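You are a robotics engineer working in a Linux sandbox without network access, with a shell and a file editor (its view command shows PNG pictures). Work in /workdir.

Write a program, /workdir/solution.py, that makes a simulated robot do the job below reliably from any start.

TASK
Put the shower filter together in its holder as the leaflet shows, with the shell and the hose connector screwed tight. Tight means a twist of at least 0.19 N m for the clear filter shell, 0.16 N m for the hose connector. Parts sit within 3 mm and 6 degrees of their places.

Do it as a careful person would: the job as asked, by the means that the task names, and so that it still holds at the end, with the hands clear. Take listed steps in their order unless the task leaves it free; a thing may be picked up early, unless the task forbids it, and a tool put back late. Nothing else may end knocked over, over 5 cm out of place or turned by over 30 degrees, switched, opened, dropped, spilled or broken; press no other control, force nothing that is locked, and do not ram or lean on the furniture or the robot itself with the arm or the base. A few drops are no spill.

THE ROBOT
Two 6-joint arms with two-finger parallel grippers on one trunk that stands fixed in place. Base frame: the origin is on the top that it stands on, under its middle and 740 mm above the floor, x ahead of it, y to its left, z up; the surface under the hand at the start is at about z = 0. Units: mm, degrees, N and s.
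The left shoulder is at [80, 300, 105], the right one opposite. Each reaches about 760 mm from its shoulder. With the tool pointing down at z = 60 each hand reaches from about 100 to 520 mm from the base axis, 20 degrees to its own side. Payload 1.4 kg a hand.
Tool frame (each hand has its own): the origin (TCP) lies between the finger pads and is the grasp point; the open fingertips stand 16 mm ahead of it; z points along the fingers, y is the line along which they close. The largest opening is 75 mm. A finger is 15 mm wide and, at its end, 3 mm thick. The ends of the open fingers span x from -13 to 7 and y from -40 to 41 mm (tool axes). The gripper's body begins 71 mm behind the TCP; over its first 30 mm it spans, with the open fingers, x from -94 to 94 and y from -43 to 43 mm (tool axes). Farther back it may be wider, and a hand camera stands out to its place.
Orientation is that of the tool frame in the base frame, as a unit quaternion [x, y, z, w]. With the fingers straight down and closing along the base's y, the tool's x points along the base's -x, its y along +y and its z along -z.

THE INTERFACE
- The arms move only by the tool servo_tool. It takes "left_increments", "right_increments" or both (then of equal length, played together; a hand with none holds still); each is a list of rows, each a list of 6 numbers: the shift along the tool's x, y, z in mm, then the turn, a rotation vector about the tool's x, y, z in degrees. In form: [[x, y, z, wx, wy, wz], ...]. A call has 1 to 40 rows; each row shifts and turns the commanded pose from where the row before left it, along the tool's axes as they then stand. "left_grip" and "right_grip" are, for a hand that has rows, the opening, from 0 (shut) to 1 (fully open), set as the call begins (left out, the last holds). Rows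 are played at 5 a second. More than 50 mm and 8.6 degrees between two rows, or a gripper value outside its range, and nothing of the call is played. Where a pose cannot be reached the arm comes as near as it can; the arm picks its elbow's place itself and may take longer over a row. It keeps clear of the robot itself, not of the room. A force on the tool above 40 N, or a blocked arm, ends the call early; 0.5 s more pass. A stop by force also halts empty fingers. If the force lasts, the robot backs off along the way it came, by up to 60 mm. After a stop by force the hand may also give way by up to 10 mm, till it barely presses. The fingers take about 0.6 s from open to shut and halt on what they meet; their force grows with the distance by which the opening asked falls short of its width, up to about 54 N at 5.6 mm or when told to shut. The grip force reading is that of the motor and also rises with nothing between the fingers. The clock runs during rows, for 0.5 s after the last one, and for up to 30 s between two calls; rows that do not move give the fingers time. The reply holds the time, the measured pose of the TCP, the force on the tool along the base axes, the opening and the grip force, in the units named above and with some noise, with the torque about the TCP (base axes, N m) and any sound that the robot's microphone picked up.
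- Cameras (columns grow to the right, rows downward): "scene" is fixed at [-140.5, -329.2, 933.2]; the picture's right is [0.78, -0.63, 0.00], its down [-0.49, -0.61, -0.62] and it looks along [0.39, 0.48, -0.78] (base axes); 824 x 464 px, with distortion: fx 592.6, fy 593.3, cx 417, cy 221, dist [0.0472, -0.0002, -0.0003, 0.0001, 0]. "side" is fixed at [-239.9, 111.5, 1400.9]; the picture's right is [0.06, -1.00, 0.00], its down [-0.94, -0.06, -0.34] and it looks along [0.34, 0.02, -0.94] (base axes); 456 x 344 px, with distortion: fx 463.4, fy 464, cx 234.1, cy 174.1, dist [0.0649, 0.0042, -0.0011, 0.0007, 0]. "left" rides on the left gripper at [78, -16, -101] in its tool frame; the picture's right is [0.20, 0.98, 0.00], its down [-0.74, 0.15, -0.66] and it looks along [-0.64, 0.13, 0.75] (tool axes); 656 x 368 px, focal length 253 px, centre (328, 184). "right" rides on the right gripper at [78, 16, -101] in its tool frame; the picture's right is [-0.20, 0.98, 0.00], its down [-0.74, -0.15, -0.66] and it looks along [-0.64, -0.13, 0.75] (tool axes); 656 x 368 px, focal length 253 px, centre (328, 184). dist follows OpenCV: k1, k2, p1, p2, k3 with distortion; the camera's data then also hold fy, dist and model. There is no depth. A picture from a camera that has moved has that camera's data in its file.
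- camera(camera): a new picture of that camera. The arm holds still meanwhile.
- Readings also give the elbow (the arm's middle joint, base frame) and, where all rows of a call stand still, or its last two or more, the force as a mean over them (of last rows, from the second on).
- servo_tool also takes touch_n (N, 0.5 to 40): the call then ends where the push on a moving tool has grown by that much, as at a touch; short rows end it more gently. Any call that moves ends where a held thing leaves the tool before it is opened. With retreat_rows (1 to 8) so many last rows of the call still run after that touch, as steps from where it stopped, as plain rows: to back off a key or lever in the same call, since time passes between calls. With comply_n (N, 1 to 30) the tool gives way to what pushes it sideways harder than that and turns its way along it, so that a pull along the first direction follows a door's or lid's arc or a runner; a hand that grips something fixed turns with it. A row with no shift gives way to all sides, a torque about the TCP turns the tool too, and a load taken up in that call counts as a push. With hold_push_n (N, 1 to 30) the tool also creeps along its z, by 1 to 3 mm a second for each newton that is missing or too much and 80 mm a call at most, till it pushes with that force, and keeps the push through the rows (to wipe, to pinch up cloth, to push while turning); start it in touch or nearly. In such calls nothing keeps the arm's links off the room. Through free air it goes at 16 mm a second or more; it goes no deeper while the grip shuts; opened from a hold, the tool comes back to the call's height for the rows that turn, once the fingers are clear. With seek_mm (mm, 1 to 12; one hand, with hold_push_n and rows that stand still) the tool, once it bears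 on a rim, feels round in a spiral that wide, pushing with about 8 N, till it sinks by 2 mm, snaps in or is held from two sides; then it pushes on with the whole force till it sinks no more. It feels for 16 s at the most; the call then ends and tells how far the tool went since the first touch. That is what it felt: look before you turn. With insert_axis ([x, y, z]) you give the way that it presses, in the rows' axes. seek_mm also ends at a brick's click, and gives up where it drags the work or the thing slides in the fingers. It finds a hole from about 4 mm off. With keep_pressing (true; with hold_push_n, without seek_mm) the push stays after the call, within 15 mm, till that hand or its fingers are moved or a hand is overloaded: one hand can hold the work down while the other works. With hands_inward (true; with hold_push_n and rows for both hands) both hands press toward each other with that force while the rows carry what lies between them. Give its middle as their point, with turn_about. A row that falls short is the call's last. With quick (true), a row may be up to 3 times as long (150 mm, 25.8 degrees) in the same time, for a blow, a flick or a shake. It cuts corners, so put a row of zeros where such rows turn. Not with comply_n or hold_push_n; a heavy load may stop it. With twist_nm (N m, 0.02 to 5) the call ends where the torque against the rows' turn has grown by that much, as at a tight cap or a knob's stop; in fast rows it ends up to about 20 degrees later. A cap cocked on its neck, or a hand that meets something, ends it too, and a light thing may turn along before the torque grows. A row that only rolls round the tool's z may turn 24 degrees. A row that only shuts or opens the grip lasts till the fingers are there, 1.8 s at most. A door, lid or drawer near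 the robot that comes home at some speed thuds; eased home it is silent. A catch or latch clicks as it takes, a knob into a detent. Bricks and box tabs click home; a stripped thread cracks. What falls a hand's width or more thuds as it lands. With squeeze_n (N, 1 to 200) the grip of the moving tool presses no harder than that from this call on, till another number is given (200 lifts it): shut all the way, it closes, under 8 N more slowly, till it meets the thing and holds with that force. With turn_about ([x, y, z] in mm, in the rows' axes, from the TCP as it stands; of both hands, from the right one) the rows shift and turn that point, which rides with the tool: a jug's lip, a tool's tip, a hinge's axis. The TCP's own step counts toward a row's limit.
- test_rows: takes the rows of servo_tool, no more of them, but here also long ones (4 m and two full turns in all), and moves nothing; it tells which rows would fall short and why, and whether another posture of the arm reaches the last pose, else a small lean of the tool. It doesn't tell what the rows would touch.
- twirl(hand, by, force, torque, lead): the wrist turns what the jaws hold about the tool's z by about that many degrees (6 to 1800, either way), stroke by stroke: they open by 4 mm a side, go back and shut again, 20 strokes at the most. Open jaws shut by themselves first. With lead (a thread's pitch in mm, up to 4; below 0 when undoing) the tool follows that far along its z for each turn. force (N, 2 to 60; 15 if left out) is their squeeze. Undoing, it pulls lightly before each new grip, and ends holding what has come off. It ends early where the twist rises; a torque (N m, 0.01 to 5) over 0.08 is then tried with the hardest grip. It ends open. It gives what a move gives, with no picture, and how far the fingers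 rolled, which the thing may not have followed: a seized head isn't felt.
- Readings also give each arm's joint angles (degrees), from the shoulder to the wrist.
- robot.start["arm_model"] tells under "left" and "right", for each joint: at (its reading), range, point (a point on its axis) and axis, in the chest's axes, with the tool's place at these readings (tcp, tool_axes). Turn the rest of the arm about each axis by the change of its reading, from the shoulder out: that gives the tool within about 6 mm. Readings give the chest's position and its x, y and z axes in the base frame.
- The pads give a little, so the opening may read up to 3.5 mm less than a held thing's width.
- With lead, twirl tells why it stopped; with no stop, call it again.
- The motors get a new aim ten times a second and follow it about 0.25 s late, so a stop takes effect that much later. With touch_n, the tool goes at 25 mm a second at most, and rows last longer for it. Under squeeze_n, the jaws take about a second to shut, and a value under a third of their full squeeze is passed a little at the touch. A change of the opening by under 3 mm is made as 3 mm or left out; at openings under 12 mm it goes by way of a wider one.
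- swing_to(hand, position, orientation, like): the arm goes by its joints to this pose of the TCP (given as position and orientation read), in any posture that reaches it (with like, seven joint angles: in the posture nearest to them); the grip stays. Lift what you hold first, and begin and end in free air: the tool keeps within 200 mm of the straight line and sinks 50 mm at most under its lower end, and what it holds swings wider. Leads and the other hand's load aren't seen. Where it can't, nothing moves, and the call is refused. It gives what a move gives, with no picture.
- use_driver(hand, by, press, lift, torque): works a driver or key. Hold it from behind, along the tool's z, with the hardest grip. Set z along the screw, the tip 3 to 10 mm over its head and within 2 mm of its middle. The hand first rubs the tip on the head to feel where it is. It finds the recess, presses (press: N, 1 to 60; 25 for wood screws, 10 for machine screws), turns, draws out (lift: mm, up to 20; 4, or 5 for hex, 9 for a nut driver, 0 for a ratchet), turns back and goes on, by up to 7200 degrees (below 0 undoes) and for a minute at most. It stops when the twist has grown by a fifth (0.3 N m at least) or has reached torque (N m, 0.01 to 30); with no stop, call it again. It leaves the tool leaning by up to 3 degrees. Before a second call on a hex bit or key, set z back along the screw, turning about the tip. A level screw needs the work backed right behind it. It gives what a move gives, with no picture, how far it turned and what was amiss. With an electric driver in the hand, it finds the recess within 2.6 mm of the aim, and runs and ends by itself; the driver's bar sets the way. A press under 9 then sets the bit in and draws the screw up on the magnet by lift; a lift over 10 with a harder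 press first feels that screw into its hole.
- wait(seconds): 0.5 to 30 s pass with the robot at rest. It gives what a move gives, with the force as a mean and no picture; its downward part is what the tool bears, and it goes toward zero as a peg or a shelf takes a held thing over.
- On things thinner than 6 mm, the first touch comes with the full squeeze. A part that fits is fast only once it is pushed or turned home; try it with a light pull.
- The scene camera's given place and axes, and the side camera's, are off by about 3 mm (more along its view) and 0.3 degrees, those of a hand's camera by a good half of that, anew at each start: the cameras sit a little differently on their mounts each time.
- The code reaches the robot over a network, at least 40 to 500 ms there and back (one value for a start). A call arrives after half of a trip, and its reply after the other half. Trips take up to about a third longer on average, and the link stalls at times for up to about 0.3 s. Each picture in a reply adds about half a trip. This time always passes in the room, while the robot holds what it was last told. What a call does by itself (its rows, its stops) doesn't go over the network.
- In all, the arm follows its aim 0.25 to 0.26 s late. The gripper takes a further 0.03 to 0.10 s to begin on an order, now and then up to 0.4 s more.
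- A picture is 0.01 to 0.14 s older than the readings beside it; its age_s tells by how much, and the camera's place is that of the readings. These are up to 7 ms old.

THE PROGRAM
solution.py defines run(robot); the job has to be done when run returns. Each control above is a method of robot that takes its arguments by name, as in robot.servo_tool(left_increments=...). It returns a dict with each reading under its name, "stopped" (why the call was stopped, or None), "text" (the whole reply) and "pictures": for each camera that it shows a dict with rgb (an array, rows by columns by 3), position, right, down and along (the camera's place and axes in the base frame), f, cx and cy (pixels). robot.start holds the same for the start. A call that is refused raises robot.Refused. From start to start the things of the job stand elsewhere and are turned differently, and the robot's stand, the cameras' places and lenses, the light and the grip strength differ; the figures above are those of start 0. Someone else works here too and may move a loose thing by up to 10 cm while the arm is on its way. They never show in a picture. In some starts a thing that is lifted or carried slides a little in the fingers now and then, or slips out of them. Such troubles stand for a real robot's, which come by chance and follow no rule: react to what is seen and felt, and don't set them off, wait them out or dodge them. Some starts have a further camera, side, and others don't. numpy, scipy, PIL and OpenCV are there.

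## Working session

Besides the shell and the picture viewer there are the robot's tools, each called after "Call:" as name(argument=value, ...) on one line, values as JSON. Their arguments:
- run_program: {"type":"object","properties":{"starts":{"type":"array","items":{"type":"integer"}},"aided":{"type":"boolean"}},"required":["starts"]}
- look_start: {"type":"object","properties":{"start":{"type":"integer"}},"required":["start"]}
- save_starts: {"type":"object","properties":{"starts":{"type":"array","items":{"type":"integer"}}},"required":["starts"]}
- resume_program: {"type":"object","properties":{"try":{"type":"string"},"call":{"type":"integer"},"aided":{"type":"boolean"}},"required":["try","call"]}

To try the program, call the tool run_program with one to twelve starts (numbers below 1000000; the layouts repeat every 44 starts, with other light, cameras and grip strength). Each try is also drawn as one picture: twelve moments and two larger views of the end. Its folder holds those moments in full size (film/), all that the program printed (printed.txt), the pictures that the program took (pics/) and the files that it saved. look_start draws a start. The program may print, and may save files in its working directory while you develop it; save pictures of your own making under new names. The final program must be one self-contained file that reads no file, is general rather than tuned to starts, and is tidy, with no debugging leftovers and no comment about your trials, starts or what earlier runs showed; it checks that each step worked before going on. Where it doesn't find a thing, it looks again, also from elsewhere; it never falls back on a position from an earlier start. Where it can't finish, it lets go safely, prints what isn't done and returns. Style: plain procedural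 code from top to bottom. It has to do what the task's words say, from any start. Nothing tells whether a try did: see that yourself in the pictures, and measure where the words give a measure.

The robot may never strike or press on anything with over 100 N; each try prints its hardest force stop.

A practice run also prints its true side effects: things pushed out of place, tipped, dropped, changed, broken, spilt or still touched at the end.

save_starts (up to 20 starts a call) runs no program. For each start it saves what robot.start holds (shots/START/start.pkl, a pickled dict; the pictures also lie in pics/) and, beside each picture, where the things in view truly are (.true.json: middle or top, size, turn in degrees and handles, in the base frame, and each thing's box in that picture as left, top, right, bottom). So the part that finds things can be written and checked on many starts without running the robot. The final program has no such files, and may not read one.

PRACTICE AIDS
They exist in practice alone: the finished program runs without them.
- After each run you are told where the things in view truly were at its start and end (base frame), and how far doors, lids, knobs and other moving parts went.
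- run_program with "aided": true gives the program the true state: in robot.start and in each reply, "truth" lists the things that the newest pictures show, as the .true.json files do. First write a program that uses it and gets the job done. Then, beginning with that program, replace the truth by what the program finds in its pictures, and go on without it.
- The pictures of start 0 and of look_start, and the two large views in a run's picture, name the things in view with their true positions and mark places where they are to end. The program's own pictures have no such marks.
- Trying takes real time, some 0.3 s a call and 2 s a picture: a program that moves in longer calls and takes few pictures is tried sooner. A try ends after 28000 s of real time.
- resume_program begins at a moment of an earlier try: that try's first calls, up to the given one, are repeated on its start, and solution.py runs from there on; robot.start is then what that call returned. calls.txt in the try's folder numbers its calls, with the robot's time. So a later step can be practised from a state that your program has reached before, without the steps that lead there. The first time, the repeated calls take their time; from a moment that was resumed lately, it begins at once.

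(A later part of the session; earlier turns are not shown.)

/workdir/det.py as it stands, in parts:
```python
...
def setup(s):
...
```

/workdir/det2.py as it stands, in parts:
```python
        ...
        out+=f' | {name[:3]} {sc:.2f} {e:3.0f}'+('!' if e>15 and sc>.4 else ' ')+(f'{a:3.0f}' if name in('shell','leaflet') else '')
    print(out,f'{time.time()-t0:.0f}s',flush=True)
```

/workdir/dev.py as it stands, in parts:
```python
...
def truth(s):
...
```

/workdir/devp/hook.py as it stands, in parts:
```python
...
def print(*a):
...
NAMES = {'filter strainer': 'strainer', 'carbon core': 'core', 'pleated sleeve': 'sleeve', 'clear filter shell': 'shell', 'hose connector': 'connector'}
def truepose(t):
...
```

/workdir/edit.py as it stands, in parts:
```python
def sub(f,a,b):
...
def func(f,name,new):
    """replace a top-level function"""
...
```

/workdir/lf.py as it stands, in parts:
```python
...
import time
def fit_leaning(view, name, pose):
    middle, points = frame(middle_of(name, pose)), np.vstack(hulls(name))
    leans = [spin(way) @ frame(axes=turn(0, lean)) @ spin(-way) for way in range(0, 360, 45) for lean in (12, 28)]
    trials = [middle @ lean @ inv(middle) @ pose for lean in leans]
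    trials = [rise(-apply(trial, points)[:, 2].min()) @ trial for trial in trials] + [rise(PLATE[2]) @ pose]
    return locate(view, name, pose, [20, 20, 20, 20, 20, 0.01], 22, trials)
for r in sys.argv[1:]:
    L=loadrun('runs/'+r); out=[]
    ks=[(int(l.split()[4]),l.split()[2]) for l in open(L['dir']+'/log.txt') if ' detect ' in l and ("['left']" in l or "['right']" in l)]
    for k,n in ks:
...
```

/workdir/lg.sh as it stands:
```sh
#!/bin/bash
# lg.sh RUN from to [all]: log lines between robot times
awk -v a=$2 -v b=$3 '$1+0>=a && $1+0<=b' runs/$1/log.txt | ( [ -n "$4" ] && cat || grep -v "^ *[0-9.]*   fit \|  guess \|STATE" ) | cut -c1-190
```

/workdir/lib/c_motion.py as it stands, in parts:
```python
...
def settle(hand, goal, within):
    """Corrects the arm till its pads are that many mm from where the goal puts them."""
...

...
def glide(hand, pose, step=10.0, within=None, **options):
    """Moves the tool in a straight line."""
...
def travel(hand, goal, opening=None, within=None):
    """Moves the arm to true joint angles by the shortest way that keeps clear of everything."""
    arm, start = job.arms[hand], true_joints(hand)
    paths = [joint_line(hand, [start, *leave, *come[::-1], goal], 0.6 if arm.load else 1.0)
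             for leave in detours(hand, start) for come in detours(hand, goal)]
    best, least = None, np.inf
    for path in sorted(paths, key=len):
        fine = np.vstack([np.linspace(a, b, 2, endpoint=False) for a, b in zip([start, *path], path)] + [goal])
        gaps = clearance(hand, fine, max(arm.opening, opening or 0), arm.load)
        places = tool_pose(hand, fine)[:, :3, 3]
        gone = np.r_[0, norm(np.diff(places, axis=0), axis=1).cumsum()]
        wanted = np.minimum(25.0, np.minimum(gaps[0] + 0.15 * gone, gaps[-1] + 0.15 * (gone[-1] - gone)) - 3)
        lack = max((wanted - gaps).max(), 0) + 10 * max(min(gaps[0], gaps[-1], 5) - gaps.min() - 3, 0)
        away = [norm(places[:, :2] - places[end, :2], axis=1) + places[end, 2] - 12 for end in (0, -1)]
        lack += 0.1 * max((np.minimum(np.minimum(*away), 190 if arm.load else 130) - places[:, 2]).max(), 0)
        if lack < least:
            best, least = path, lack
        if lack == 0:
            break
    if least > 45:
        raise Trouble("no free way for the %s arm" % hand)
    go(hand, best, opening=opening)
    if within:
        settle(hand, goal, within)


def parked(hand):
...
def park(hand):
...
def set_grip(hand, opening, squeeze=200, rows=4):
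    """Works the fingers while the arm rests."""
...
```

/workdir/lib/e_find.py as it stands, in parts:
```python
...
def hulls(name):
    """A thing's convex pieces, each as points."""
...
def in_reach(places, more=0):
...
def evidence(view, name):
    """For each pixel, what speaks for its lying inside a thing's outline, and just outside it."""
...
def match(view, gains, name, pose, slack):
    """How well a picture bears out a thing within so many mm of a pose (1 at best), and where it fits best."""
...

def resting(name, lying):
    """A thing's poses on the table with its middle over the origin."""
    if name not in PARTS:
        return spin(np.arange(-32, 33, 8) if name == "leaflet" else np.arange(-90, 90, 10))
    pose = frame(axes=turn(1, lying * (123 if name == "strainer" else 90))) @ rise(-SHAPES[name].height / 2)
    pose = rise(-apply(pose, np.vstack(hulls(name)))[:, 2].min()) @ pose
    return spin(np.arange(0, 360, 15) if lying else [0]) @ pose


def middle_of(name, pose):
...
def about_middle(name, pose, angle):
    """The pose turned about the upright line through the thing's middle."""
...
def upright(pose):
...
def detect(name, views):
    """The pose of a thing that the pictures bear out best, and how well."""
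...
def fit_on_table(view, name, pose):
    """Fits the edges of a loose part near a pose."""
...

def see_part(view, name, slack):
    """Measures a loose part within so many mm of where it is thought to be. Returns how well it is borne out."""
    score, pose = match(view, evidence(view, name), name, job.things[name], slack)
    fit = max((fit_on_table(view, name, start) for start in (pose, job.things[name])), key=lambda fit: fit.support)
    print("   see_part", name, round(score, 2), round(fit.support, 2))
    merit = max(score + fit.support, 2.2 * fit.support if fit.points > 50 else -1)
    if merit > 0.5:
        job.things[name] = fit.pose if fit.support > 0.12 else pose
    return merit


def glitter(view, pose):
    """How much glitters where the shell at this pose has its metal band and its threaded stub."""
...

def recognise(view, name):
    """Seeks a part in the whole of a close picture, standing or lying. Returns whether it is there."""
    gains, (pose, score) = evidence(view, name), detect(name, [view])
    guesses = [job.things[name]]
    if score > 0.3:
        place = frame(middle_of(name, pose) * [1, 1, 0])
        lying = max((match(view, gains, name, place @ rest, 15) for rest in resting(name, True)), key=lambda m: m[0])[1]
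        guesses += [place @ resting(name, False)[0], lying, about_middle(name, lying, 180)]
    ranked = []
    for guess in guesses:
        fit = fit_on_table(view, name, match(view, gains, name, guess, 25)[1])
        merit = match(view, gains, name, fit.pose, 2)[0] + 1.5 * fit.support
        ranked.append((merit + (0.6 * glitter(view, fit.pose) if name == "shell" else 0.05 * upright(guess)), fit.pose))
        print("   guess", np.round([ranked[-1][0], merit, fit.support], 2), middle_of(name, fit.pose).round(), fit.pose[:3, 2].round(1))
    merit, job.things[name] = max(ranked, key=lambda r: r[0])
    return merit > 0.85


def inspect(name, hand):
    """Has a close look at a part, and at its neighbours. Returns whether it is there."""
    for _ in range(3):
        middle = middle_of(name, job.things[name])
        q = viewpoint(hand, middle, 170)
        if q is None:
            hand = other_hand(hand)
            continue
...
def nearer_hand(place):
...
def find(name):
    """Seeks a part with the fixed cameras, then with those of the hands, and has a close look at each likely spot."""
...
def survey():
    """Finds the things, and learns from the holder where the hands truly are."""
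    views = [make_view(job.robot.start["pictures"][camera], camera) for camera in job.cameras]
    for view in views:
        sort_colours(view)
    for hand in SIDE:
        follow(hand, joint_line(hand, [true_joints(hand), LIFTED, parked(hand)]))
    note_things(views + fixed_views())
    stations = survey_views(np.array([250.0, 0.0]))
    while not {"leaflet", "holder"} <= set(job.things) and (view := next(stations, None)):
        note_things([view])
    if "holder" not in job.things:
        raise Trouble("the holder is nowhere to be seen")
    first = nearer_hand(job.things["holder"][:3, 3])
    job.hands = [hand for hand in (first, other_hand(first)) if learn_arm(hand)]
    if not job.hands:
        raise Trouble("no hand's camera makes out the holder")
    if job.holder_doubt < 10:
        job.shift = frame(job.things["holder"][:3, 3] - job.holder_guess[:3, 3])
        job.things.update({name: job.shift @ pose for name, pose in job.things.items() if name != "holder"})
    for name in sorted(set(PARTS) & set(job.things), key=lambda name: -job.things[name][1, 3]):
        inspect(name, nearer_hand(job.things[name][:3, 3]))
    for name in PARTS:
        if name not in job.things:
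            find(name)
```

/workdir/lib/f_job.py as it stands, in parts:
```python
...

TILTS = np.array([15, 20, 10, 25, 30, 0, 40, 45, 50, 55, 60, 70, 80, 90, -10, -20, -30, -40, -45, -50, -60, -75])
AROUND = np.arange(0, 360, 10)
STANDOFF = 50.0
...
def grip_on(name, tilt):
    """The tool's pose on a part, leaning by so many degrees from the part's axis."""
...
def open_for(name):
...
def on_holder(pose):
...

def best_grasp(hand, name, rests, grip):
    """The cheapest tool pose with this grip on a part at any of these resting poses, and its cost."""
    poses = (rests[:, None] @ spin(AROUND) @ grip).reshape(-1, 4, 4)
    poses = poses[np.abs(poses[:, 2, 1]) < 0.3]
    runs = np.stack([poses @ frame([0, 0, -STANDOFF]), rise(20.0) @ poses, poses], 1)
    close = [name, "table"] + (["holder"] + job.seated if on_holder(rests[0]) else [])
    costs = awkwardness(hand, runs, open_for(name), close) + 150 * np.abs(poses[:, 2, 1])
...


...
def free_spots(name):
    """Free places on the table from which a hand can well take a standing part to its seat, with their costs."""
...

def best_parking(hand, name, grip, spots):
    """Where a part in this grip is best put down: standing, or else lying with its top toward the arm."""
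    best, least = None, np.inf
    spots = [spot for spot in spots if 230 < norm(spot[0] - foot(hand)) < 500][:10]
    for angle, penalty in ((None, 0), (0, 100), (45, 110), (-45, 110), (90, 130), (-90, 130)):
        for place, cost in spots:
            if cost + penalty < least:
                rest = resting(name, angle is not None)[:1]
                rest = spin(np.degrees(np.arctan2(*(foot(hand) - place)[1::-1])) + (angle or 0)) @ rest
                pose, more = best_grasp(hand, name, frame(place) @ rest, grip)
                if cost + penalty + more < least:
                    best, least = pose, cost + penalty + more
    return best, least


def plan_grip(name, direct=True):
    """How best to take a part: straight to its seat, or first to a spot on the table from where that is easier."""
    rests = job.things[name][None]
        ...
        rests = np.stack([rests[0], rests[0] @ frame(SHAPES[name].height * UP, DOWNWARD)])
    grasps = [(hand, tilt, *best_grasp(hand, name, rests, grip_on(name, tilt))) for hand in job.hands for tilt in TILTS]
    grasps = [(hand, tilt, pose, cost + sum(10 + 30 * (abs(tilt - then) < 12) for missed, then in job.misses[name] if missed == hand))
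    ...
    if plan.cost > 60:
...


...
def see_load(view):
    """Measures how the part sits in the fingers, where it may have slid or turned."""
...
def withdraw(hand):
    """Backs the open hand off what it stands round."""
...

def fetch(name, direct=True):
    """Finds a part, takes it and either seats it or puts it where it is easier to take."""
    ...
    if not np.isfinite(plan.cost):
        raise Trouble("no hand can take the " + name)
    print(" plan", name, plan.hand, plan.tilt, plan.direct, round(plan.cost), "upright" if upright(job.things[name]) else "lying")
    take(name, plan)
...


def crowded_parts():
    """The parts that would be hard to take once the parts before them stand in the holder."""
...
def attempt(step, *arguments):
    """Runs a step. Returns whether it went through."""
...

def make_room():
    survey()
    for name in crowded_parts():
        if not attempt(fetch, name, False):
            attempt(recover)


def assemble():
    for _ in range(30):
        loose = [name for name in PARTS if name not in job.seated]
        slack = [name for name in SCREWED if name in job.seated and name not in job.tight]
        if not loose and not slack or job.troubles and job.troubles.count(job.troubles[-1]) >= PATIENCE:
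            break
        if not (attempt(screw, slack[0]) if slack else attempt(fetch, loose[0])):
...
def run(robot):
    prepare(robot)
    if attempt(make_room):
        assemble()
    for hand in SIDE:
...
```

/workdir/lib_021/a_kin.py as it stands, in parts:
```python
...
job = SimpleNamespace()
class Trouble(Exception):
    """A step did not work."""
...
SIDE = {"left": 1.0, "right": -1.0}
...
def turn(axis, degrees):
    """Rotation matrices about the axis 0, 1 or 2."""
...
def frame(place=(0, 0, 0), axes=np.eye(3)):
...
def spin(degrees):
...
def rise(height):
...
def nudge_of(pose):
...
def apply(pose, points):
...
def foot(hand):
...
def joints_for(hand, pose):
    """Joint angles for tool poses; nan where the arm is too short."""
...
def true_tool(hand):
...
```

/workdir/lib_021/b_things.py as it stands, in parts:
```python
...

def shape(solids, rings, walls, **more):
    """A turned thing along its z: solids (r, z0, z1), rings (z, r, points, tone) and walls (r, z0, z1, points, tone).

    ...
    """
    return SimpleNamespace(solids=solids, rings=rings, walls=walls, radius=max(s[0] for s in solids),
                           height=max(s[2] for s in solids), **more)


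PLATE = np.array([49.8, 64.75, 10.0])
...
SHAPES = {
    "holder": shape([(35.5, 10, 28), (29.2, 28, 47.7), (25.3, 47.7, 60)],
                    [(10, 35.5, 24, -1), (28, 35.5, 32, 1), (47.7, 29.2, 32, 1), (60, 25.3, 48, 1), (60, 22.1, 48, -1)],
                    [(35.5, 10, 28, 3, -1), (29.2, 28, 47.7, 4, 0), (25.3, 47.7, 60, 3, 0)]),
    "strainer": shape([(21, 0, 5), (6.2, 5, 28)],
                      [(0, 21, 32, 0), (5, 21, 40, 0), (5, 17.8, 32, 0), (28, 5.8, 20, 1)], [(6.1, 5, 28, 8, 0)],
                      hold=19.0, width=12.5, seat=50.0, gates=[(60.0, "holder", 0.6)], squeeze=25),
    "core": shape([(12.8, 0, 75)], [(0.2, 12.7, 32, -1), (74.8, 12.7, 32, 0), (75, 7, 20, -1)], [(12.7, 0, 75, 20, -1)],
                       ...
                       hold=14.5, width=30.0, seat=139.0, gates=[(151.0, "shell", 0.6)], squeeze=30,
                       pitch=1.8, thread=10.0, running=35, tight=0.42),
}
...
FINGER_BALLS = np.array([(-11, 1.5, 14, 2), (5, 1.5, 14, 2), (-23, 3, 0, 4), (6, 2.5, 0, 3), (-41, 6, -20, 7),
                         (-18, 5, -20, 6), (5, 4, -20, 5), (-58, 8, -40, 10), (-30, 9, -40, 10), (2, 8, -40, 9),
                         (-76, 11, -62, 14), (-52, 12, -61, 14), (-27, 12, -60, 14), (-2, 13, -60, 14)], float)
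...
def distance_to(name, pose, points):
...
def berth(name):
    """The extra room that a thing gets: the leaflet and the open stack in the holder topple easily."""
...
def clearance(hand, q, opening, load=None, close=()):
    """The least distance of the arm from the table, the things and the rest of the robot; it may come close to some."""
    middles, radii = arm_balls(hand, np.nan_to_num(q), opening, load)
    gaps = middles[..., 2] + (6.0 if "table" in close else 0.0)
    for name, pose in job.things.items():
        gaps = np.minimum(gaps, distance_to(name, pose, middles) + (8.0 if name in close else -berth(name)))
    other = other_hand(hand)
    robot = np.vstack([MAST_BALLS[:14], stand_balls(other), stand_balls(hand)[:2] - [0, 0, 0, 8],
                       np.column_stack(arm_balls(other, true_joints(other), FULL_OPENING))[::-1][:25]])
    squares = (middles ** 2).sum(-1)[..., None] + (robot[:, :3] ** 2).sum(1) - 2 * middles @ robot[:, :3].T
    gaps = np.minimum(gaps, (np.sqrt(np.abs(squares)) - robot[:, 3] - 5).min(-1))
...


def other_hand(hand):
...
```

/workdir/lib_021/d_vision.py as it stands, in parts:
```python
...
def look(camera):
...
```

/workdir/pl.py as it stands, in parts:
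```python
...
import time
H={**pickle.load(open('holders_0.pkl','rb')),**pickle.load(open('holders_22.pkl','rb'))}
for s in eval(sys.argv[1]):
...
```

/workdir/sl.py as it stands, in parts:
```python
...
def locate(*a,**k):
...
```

```bash
cd /workdir && python3 - <<'E'
from edit import *
sub('e_find.py','''def see_part(view''','''def fit_leaning(view, name, pose):
    """Fits the edges of a loose part that may lean on something or rest on the holder's plate."""
    middle = frame(middle_of(name, pose))
    leans = [spin(way) @ frame(axes=turn(0, lean)) @ spin(-way) for way in range(0, 360, 45) for lean in (12, 28)]
    trials = [grounded(name, middle @ lean @ inv(middle) @ pose) for lean in leans] + [rise(PLATE[2]) @ pose]
    return locate(view, name, pose, [20, 20, 20, 20, 20, 0.01], 22, trials)


def see_part(view''')
sub('e_find.py','''def resting(name, lying):''','''def grounded(name, pose):
    """The pose raised or lowered so that the part just touches the table."""
    return rise(-apply(pose, np.vstack(hulls(name)))[:, 2].min()) @ pose


def resting(name, lying):''')
sub('e_find.py','''    pose = rise(-apply(pose, np.vstack(hulls(name)))[:, 2].min()) @ pose
    return spin(np.arange(0, 360, 15) if lying else [0]) @ pose''','''    return spin(np.arange(0, 360, 15) if lying else [0]) @ grounded(name, pose)''')
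func('e_find.py','recognise','''
def recognise(view, name):
    """Seeks a part in the whole of a close picture, standing, lying or leaning. Returns whether it is there."""
    gains, (pose, score) = evidence(view, name), detect(name, [view])
    guesses = [job.things[name]]
    if score > 0.2:
        place = frame(middle_of(name, pose) * [1, 1, 0])
        lying = max((match(view, gains, name, place @ rest, 15) for rest in resting(name, True)), key=lambda m: m[0])[1]
        guesses += [place @ resting(name, False)[0], lying, about_middle(name, lying, 180)]
    ranked = []
    for guess in guesses:
        fit = fit_on_table(view, name, match(view, gains, name, guess, 25)[1])
        leaning = fit_leaning(view, name, fit.pose)
        change = nudge_of(inv(fit.pose) @ leaning.pose)
        raised = leaning.pose[2, 3] - grounded(name, leaning.pose)[2, 3]
        if leaning.support > 1.25 * fit.support and -5 < raised < 16 and (norm(change[3:]) > 7 or raised > 6):
            fit = SimpleNamespace(pose=leaning.pose, support=leaning.support / 1.15)
        merit = match(view, gains, name, fit.pose, 2)[0] + 1.5 * fit.support
        ranked.append((merit + (0.6 * glitter(view, fit.pose) if name == "shell" else 0.05 * upright(guess)), fit.pose))
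        print("   guess", np.round([ranked[-1][0], merit, fit.support], 2), middle_of(name, fit.pose).round(), fit.pose[:3, 2].round(1))
    merit, pose = max(ranked, key=lambda r: r[0])
    if merit > 0.85:
        job.things[name] = pose
    return merit > 0.85
''')
sub('b_things.py','''    gaps = middles[..., 2] + (6.0 if "table" in close else 0.0)
    for name, pose in job.things.items():
        gaps = np.minimum(gaps, distance_to(name, pose, middles) + (8.0 if name in close else -berth(name)))
''','''    gaps = middles[..., 2] + (6.0 if "table" in close else 0.0)
    wedge = np.zeros(len(radii))
    wedge[[*range(7), *range(len(FINGER_BALLS), len(FINGER_BALLS) + 7)]] = 22.0 * ("fingertips" in close)
    for name, pose in job.things.items():
        allowed = 8.0 if name in close else wedge * (name not in job.seated) - berth(name)
        gaps = np.minimum(gaps, distance_to(name, pose, middles) + allowed)
''')
sub('b_things.py','''    """The least distance of the arm from the table, the things and the rest of the robot; it may come close to some."""''',
'''    """The least distance of the arm from the table, the things and the rest of the robot.

    It may come close to what is named in close; with "fingertips" there, these may wedge in beside anything.
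    """''')
sub('b_things.py','''gates=[(60.0, "holder", 0.6)], squeeze=25),''','''gates=[(60.0, "holder", 0.6)], squeeze=25, leans=(25, 50)),''')
sub('b_things.py','''pitch=1.8, thread=10.0, running=35, tight=0.42),''','''leans=(22,), pitch=3.0, thread=11.0, running=35, tight=0.42),''')
sub('b_things.py','''def shape(solids, rings, walls, **more):''','''def shape(solids, rings, walls, leans=(), **more):''')
sub('b_things.py','''walls=walls, radius''','''walls=walls, leans=leans, radius''')
sub('f_job.py','''60, 70, 80, 90, -10, -20, -30, -40, -45, -50, -60, -75])''','''60, 70, 80, 90, 105, 120, 135, -10, -20, -30, -40, -50, -60, -75,
                  -90, -110, -130])''')
sub('f_job.py','''def best_grasp(hand, name, rests, grip):''','''def best_grasp(hand, name, rests, grip, close=()):''')
sub('f_job.py','''    close = [name, "table"] + (''','''    close = [name, "table", *close] + (''')
func('f_job.py','best_parking','''
def best_parking(hand, name, grip, spots):
    """Where a part in this grip is best put down: standing, leaning so that it rights itself, or else lying."""
    best, least = None, np.inf
    ways = [(resting(name, False), 0)]
    ways += [(spin(AROUND[::3]) @ grounded(name, frame(axes=turn(1, lean))), 20 + lean) for lean in SHAPES[name].leans]
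    ways += [(spin([angle, -angle]) @ resting(name, True)[0], 120 + 0.3 * angle) for angle in (10, 45, 90)]
    spots = [spot for spot in spots if 230 < norm(spot[0] - foot(hand)) < 500][:10]
    for rests, penalty in ways:
        for place, cost in spots:
            if cost + penalty < least:
                facing = frame(place) @ spin(np.degrees(np.arctan2(*(foot(hand) - place)[1::-1])))
                pose, more = best_grasp(hand, name, facing @ rests, grip)
                if cost + penalty + more < least:
                    best, least = pose, cost + penalty + more
    return best, least
''')
sub('f_job.py','''def plan_grip(name, direct=True):''','''def plan_grip(name, direct=True, close=()):''')
sub('f_job.py','''*best_grasp(hand, name, rests, grip_on(name, tilt))) for hand in job.hands for tilt in TILTS]''','''*best_grasp(hand, name, rests, grip_on(name, tilt), close))
              for hand in job.hands for tilt in TILTS]''')
func('f_job.py','take','''
def confirm(hand, name, slack):
    """Measures a loose part once more from where the hand is. Returns whether it is still in its place."""
    view, before = look(hand), middle_of(name, job.things[name])
    merit = see_part(view, name, slack)
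    if merit < 0.5 and not recognise(view, name) and merit < -0.1:
        return False
    return norm(middle_of(name, job.things[name]) - before) < 14


def take(name, plan):
    """Picks a part up."""
    hand, part, arm = plan.hand, SHAPES[name], job.arms[plan.hand]
    job.things[name] = plan.pose @ inv(grip_on(name, plan.tilt))
    park(other_hand(hand))
    travel(hand, joints_for(hand, plan.pose @ frame([0, 0, -STANDOFF])), open_for(name), within=2.0)
    for back in (STANDOFF - 8, 0.0):
        before = job.things[name]
        if not on_holder(before) and not confirm(hand, name, 20 if back else 6):
            if not back:
                withdraw(hand)
            raise Trouble("the %s has moved" % name)
        job.things[name] = frame(job.things[name][:3, 3], job.things[name][:3, :3])
        pose = job.things[name] @ grip_on(name, plan.tilt)
        if back:
            glide(hand, pose @ frame([0, 0, -back]), within=2.0)
            glide(hand, pose, step=7.0)
    settle(hand, joints_for(hand, pose), 0.8)
    width = set_grip(hand, 0, part.squeeze, rows=7)
    if not part.width - 5 < width < part.width + 3:
        job.misses[name].append((hand, plan.tilt))
        set_grip(hand, open_for(name))
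        withdraw(hand)
        raise Trouble("the fingers missed the " + name)
    held = inv(true_tool(hand)) @ job.things.pop(name)
    held[1, 3] -= (held @ rise(part.hold))[1, 3]
    arm.load = name, held
    glide(hand, rise(20.0) @ true_tool(hand))
    see_load(look(hand))
''')
E
grep -n "fit_on_table" -A5 lib/e_find.py | head -12; ./lg.sh 021_start4 0 2000 | grep "stroke" | cut -c1-100;  ./lg.sh 021_start6 0 2000 | grep "stroke" | cut -c1-100
```

```text
194:def fit_on_table(view, name, pose):
195-    """Fits the edges of a loose part near a pose."""
196-    spread = [8, 8, 2.5, 0.5, 0.5, 0.01] if upright(pose) else [2.5, 8, 8, 8, 0.5, 0.01]
197-    trials = [about_middle(name, pose, angle) for angle in ((0,) if upright(pose) else (-5, 0, 5))]
198-    return locate(view, name, pose, spread, 8, trials)
199-
--
212:    fit = max((fit_on_table(view, name, start) for start in (pose, job.things[name])), key=lambda fit: fit.support)
213-    print("   see_part", name, round(score, 2), round(fit.support, 2))
214-    merit = max(score + fit.support, 2.2 * fit.support if fit.points > 50 else -1)
215-    if merit > 0.5:
216-        job.things[name] = fit.pose if fit.support > 0.12 else pose
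 680.3   stroke 148 True 57.6 22.7 [-0.32, 0.16, -0.01] 58.999999999999936 [-3.09  1.29 -2.17]
 717.1   stroke 39 False 57.3 58.5 [-0.06, -0.05, 0.05] 57.762883694136654 [ 0.07 -1.37 -0.29]
 737.9   stroke 146 True 58.2 23.3 [-0.44, 0.25, -0.07] 57.43736708837614 [-3.24  1.14 -0.74]
 772.7   stroke 40 False 57.0 59.6 [-0.05, 0.13, 0.07] 56.22320581834821 [ 0.44 -2.42  0.28]
 790.1   stroke 150 False 57.6 23.2 [-0.07, 0.08, 0.07] 55.893187943740315 [-1.33  0.62 -1.34]
 810.2   stroke 149 False 58.2 21.0 [-0.22, 0.24, 0.01] 54.647182642206 [-1.88  1.1  -1.24]
 829.9   stroke 149 False 57.3 23.1 [0.09, 0.05, 0.07] 53.4024412503527 [-2.29  0.91 -2.62]
 848.1   stroke 149 False 57.9 22.7 [0.38, -0.08, 0.04] 52.15777158523667 [-3.06  1.84 -2.26]
 859.0   stroke 17 True 58.2 23.4 [0.04, -0.26, -0.07] 50.91308910966019 [ 0.2  -1.9  -1.45]
 877.6   stroke 15 True 57.3 58.6 [0.12, -0.06, 0.57] 50.76905915914005 [ 0.93 -0.09  0.49]
1033.8   stroke 130 False 29.1 33.9 [-0.15, 0.13, 0.12] 148.99999999999994 [-0.86 -0.11 -0.94]
1052.9   stroke 129 False 28.8 34.9 [-0.23, 0.09, 0.07] 148.35185183124847 [-1.29  0.03  0.47]
1073.0   stroke 129 False 28.5 34.9 [-0.15, 0.1, 0.12] 147.70559508426086 [-0.19 -0.25  1.04]
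1093.5   stroke 129 False 29.1 31.2 [-0.14, 0.09, 0.08] 147.05844111321875 [-0.63 -0.08  0.14]
1109.9   stroke 129 False 28.8 34.1 [-0.13, 0.01, 0.08] 146.41120070513898 [-0.86 -0.22 -0.42]
1127.1   stroke 130 False 28.8 35.2 [-0.13, 0.07, 0.08] 145.76377962669605 [ 0.35 -0.57  0.14]
1143.6   stroke 130 False 28.8 35.1 [-0.19, 0.09, 0.06] 145.11530149239377 [-0.77 -0.19  1.36]
1158.8   stroke 129 False 29.1 34.4 [-0.25, 0.16, 0.09] 144.46759330949368 [-0.86 -0.11 -0.09]
1174.8   stroke 129 False 28.8 33.9 [-0.17, 0.04, 0.08] 143.82043524138913 [-0.14 -0.52  0.8 ]
1191.2   stroke 130 False 28.8 34.3 [-0.12, 0.07, 0.06] 143.1736411840544 [ 0.09 -0.43  0.83]
1207.1   stroke 72 True 29.1 35.3 [0.16, 0.1, -0.24] 142.52397318112338 [-0.28 -1.8  -0.91]
1225.8   stroke 12 True 28.5 59.1 [0.03, 0.01, 0.58] 142.16397929708216 [0.03 0.49 0.19]
 583.9   stroke 149 False 58.0 23.6 [0.21, 0.44, 0.06] 59.0 [ 0.52 -0.73  0.13]
 601.8   stroke 149 False 57.4 23.4 [-0.04, 0.06, 0.06] 57.75912093392275 [ 0.17 -0.14 -1.71]
 622.1   stroke 149 False 58.0 23.0 [0.16, 0.06, 0.08] 56.51375411305342 [ 0.08 -1.23 -2.2 ]
 641.0   stroke 150 False 57.4 23.3 [-0.32, -0.42, 0.06] 55.269476379441656 [-0.66 -1.15 -1.89]
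 659.7   stroke 150 False 57.7 23.8 [0.22, 0.27, 0.06] 54.02317286443411 [-0.26 -1.46 -1.35]
 679.4   stroke 150 False 58.0 23.0 [0.22, 0.31, 0.06] 52.777070336770606 [-0.57 -1.42 -0.99]
 694.2   stroke 91 True 57.1 24.3 [0.1, 0.08, -0.21] 51.52796112550691 [ 0.07 -1.   -1.17]
 719.1   stroke 14 True 57.4 59.3 [0.16, 0.03, 0.74] 50.772607710067106 [-1.29 -1.43  0.3 ]
 968.9   stroke 149 False 29.0 34.7 [-0.05, -0.09, 0.07] 149.0 [ 1.33 -0.33 -1.05]
 993.3   stroke 149 False 28.7 34.2 [0.04, 0.05, 0.05] 148.25602001092716 [ 1.46 -0.53 -0.8 ]
1014.1   stroke 149 False 28.7 35.7 [-0.04, 0.02, 0.08] 147.51231886596912 [ 0.21 -2.38 -1.69]
1037.6   stroke 149 False 29.0 35.1 [0.0, -0.02, 0.06] 146.7681494786078 [ 1.16 -0.92 -1.86]
1057.5   stroke 149 False 28.7 35.0 [0.08, 0.17, 0.06] 146.02458437313004 [ 1.   -1.11 -1.3 ]
1082.3   stroke 149 False 28.7 35.6 [0.01, -0.04, 0.07] 145.28092602018197 [ 0.95 -0.62 -0.4 ]
1102.1   stroke 149 False 29.0 35.5 [0.04, -0.01, 0.05] 144.53644205538328 [ 1.35 -0.52 -0.61]
1122.7   stroke 149 False 28.7 35.1 [0.12, 0.14, 0.08] 143.7922556005922 [ 1.25 -0.74 -1.15]
1143.2   stroke 147 True 29.0 30.3 [0.04, 0.11, 0.12] 143.04721973728823 [ 1.68 -0.33 -0.64]
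1171.3   stroke 20 True 28.7 60.4 [-0.02, 0.03, 0.51] 142.30987730594572 [-1.52 -0.34  1.38]
```

```bash
cd /workdir && python3 - <<'E'
from edit import *
sub('b_things.py','pitch=3.0, thread=11.0, running=35','pitch=1.8, thread=10.0, running=35')
func('f_job.py','confirm','''
def confirm(hand, name, slack):
    """Measures a loose part once more from where the hand is. Returns whether it is still in its place."""
    view, before = look(hand), job.things[name]
    merit = see_part(view, name, slack)
    there = merit > 0.5 or recognise(view, name) or merit > -0.1
    there = there and norm(middle_of(name, job.things[name]) - middle_of(name, before)) < 14
    if there and merit <= 0.5:
        job.things[name] = before
    return there
''')
sub('f_job.py','''        before = job.things[name]
        if not on_holder(before) and not confirm(hand, name, 20 if back else 6):
            if not back:''','''        if not on_holder(job.things[name]) and not confirm(hand, name, 20 if back else 6):
            job.misses[name].append((hand, plan.tilt))
            if not back:''')
sub('f_job.py','''        job.things[name] = frame(job.things[name][:3, 3], job.things[name][:3, :3])
''','')
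sub('f_job.py','''def fetch(name, direct=True):''','''def way_out(name, direct):
    """For a part that no hand gets at: a neighbour to move first, or else a grip that wedges the fingertips in."""
    things = job.things
    gaps = {other: norm(middle_of(other, things[other]) - middle_of(name, things[name]))
            for other in PARTS if other in things and other != name and other not in job.seated}
    near = [other for other in sorted(gaps, key=gaps.get) if gaps[other] < 170]
    job.things = {other: pose for other, pose in things.items() if other not in near}
    helps = np.isfinite(plan_grip(name, direct).cost)
    job.things = things
    for other, straight, close in [(other, False, ()) for other in near if helps] + [(name, direct, ["fingertips"])]:
        plan = plan_grip(other, straight, close)
        if np.isfinite(plan.cost):
            return other, plan
    raise Trouble("no hand can take the " + name)


def fetch(name, direct=True):''')
sub('f_job.py','''        raise Trouble("no hand can take the " + name)
    print(" plan"''','''        name, plan = way_out(name, direct)
    print(" plan"''')
func('f_job.py','make_room','''
def make_room():
    """Moves the parts aside that the growing stack would shut in."""
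    for _ in range(6):
        for name in PARTS:
            if name not in job.things:
                find(name)
        crowded = crowded_parts()
        if not crowded:
            break
        if not attempt(fetch, crowded[0], False):
            attempt(recover)
''')
sub('e_find.py','''        inspect(name, nearer_hand(job.things[name][:3, 3]))
    for name in PARTS:
        if name not in job.things:
            find(name)
''','''        inspect(name, nearer_hand(job.things[name][:3, 3]))
''')
sub('f_job.py','''    if attempt(make_room):
        assemble()''','''    if attempt(survey):
        attempt(make_room)
        assemble()''')
sub('c_motion.py','190 if arm.load else 130','160 if arm.load else 130')
E
cat > pd.py <<'E'
# random dropped poses: is there a chain of plans that seats the part?
from det import *
import time
H={**pickle.load(open('holders_0.pkl','rb')),**pickle.load(open('holders_22.pkl','rb'))}
rng=np.random.default_rng(int(sys.argv[2]))
for name in sys.argv[1].split(','):
  for trial in range(int(sys.argv[3])):
    s=int(rng.integers(44)); S=setup(s); t0=time.time()
    job.things={NAMES.get(n,n):truepose(t) for n,t in truth(s).items()}; job.things['holder']=frame(H[s][0][:3,3])
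    for h in SIDE: job.arms[h].q=parked(h)
    if any(n not in job.things for n in PARTS): continue
    for n in PARTS[:PARTS.index(name)]: job.things[n]=job.things['holder']@rise(SHAPES[n].seat); job.seated.append(n)
    p0=middle_of(name,job.things.pop(name))*[1,1,0]
    while True:
        P=frame(p0+[*rng.normal(0,60,2),0])@resting(name,True)[rng.integers(24)]; pts=apply(P,np.vstack(hulls(name)))
        if min(distance_to(o,p,pts).min() for o,p in job.things.items())>0 and norm(pts[:,:2],axis=1).min()>52 and in_reach(P[:3,3]) and norm(np.abs(P[:2,3])-[60,300])>100: break
    job.things[name]=P; out=f'{name} {s} {middle_of(name,P)[:2].round()}'
    for k in range(5):
        n=name; p=plan_grip(name)
        if not np.isfinite(p.cost):
            try: n,p=way_out(name,True); out+=' WAY'
            except Trouble: out+=' NONE'; break
        out+=f' {n[:3]} {p.hand[0]}{p.tilt}:{p.cost:.0f}'
        if p.direct: break
        del job.things[n]; g=grip_on(n,p.tilt)
        Q=best_parking(p.hand,n,g,free_spots(n))[0]@inv(g); out+=f'>{np.degrees(np.arccos(np.clip(Q[2,2],-1,1))):.0f}'
        job.things[n]=frame(Q[:3,3]*[1,1,0]) if Q[2,2]>.5 else Q
    print(out,f'{time.time()-t0:.0f}s',flush=True)
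E
(OMP_NUM_THREADS=1 python3 pd.py strainer,core,connector 1 8 > /tmp/p1 2>&1 &  OMP_NUM_THREADS=1 python3 pd.py sleeve,shell 2 12 > /tmp/p2 2>&1; wait; cat /tmp/p1 /tmp/p2)
```

```text
strainer 20 [112. -42.] str r80:189>25 str r0:35 1s
strainer 18 [141. 136.] str l105:211>50 str l10:36 1s
strainer 24 [245. -40.] str r90:192>50 str r15:38 1s
strainer 23 [184. 210.] str l90:185>50 str l0:33 1s
strainer 13 [351. -71.] str l-90:209>50 str l0:33 1s
strainer 17 [ 324. -192.] str r105:210>50 str r0:33 1s
strainer 33 [369.  91.] WAY str l105:210>50 str l0:33 2s
strainer 7 [347. 103.] str r-75:200>50 str r10:36 1s
core 23 [279. 241.] cor l-90:170>90 cor l-60:65>0 cor l15:0 2s
core 28 [144.  46.] cor r-60:71>0 cor r20:2 1s
core 11 [170. 218.] cor l60:62>0 cor l15:0 1s
core 22 [335. 150.] cor l-60:81>0 cor l20:2 1s
core 36 [446. 347.] cor l60:61>0 cor l15:0 1s
core 8 [418.  51.] cor l-60:69>0 cor l15:0 1s
core 3 [294. 244.] cor l60:61>0 cor l15:0 1s
core 38 [198. 160.] cor r60:68>0 cor r15:0 1s
connector 0 [ 261. -227.] con r50:95>0 con l15:18 2s
connector 36 [ 270. -208.] con r50:107>0 con r25:26 1s
connector 28 [ 272. -122.] con r50:100>0 con l15:18 1s
connector 6 [ 387. -105.] con r-90:280>90 con r-40:103>0 con r20:23 2s
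connector 18 [ 257. -135.] con l-40:101>0 con l20:20 2s
connector 29 [ 201. -135.] con l50:94>0 con l15:18 2s
connector 38 [ 192. -351.] con r50:87>0 con r15:17 1s
connector 13 [ 253. -198.] con r70:113>22 con r25:25 1s
sleeve 36 [ 301. -238.] sle r50:47>0 sle r25:4 1s
sleeve 19 [ 290. -146.] sle r-50:48>0 sle r25:4 1s
sleeve 43 [275. -68.] sle r-40:47>0 sle r20:2 1s
sleeve 8 [ 263. -258.] sle r-50:55>0 sle r20:2 1s
sleeve 32 [391.  74.] sle r55:53>0 sle r25:4 1s
sleeve 30 [ 217. -245.] sle r50:45>0 sle r25:4 1s
sleeve 15 [ 131. -451.] sle r60:49>0 sle r15:2 1s
sleeve 34 [250. -85.] sle l-60:56>0 sle l15:2 1s
sleeve 20 [435.  42.] sle l90:200>90 sle l60:48>0 sle l20:2 1s
sleeve 22 [ 385. -319.] sle r50:43>0 sle r20:2 1s
sleeve 19 [ 172. -163.] sle r45:55>0 sle r25:5 1s
sleeve 20 [360.  49.] sle l-90:229>90 sle l-40:47>0 sle l20:2 1s
shell 19 [294. 225.] she l-90:171>90 she l-60:53>0 she l20:2 1s
shell 23 [276. -71.] she l45:43>0 she l20:2 1s
shell 1 [ 214. -184.] she l-40:126>0 she r20:2 1s
shell 39 [354. 360.] she l50:45>0 she l20:2 1s
shell 42 [332. 213.] she r-40:49>0 she r20:2 1s
shell 17 [247. 227.] she l-90:171>90 she l-60:53>0 she l25:5 1s
shell 7 [282. 222.] she r-40:60>0 she r25:5 1s
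shell 36 [ 84. 139.] NONE 1s
shell 19 [357. 162.] she l-40:75>0 she l20:2 1s
shell 42 [215. 180.] she r-60:56>0 she r20:2 1s
shell 21 [394. 270.] she l90:192>90 she l50:41>0 she l20:2 1s
shell 1 [ 144. -153.] she l-40:44>0 she r20:2 1s
```

```bash
cd /workdir && ls && wc -l lib/*.py && ls runs | tail -20
```

```text
build.py
cal1.pkl
cal1.py
cal2.py
cal3.py
cal4.py
cal5.py
cv.py
det.py
det2.py
dev.py
devp
edit.py
env.py
fr.py
holders_0.pkl
holders_22.pkl
kin0.py
lay.py
lf.py
lg.sh
lib
lib_021
log.txt
mk.py
mont.py
o1
o2
ov.py
pa.py
pd.py
pics
pl.py
probe.py
probe2.py
probe3.py
probe4.py
probe5.py
probeS.pkl
pv.py
rec.py
runs
shots
shp.py
sl.py
solution.py
src
start0
t1.py
t2.py
t3.py
tr.py
tt.py
v
  160 lib/a_kin.py
  123 lib/b_things.py
  207 lib/c_motion.py
  288 lib/d_vision.py
  345 lib/e_find.py
  586 lib/f_job.py
 1709 total
012_start46
012_start47
013_start13
014_start13
014_start3
015_start3
016_start3
017_start13
017_start7
018_start13
018_start7
019_start13
019_start7
020_start7
021_start1
021_start13
021_start4
021_start5
021_start6
021_start9
```

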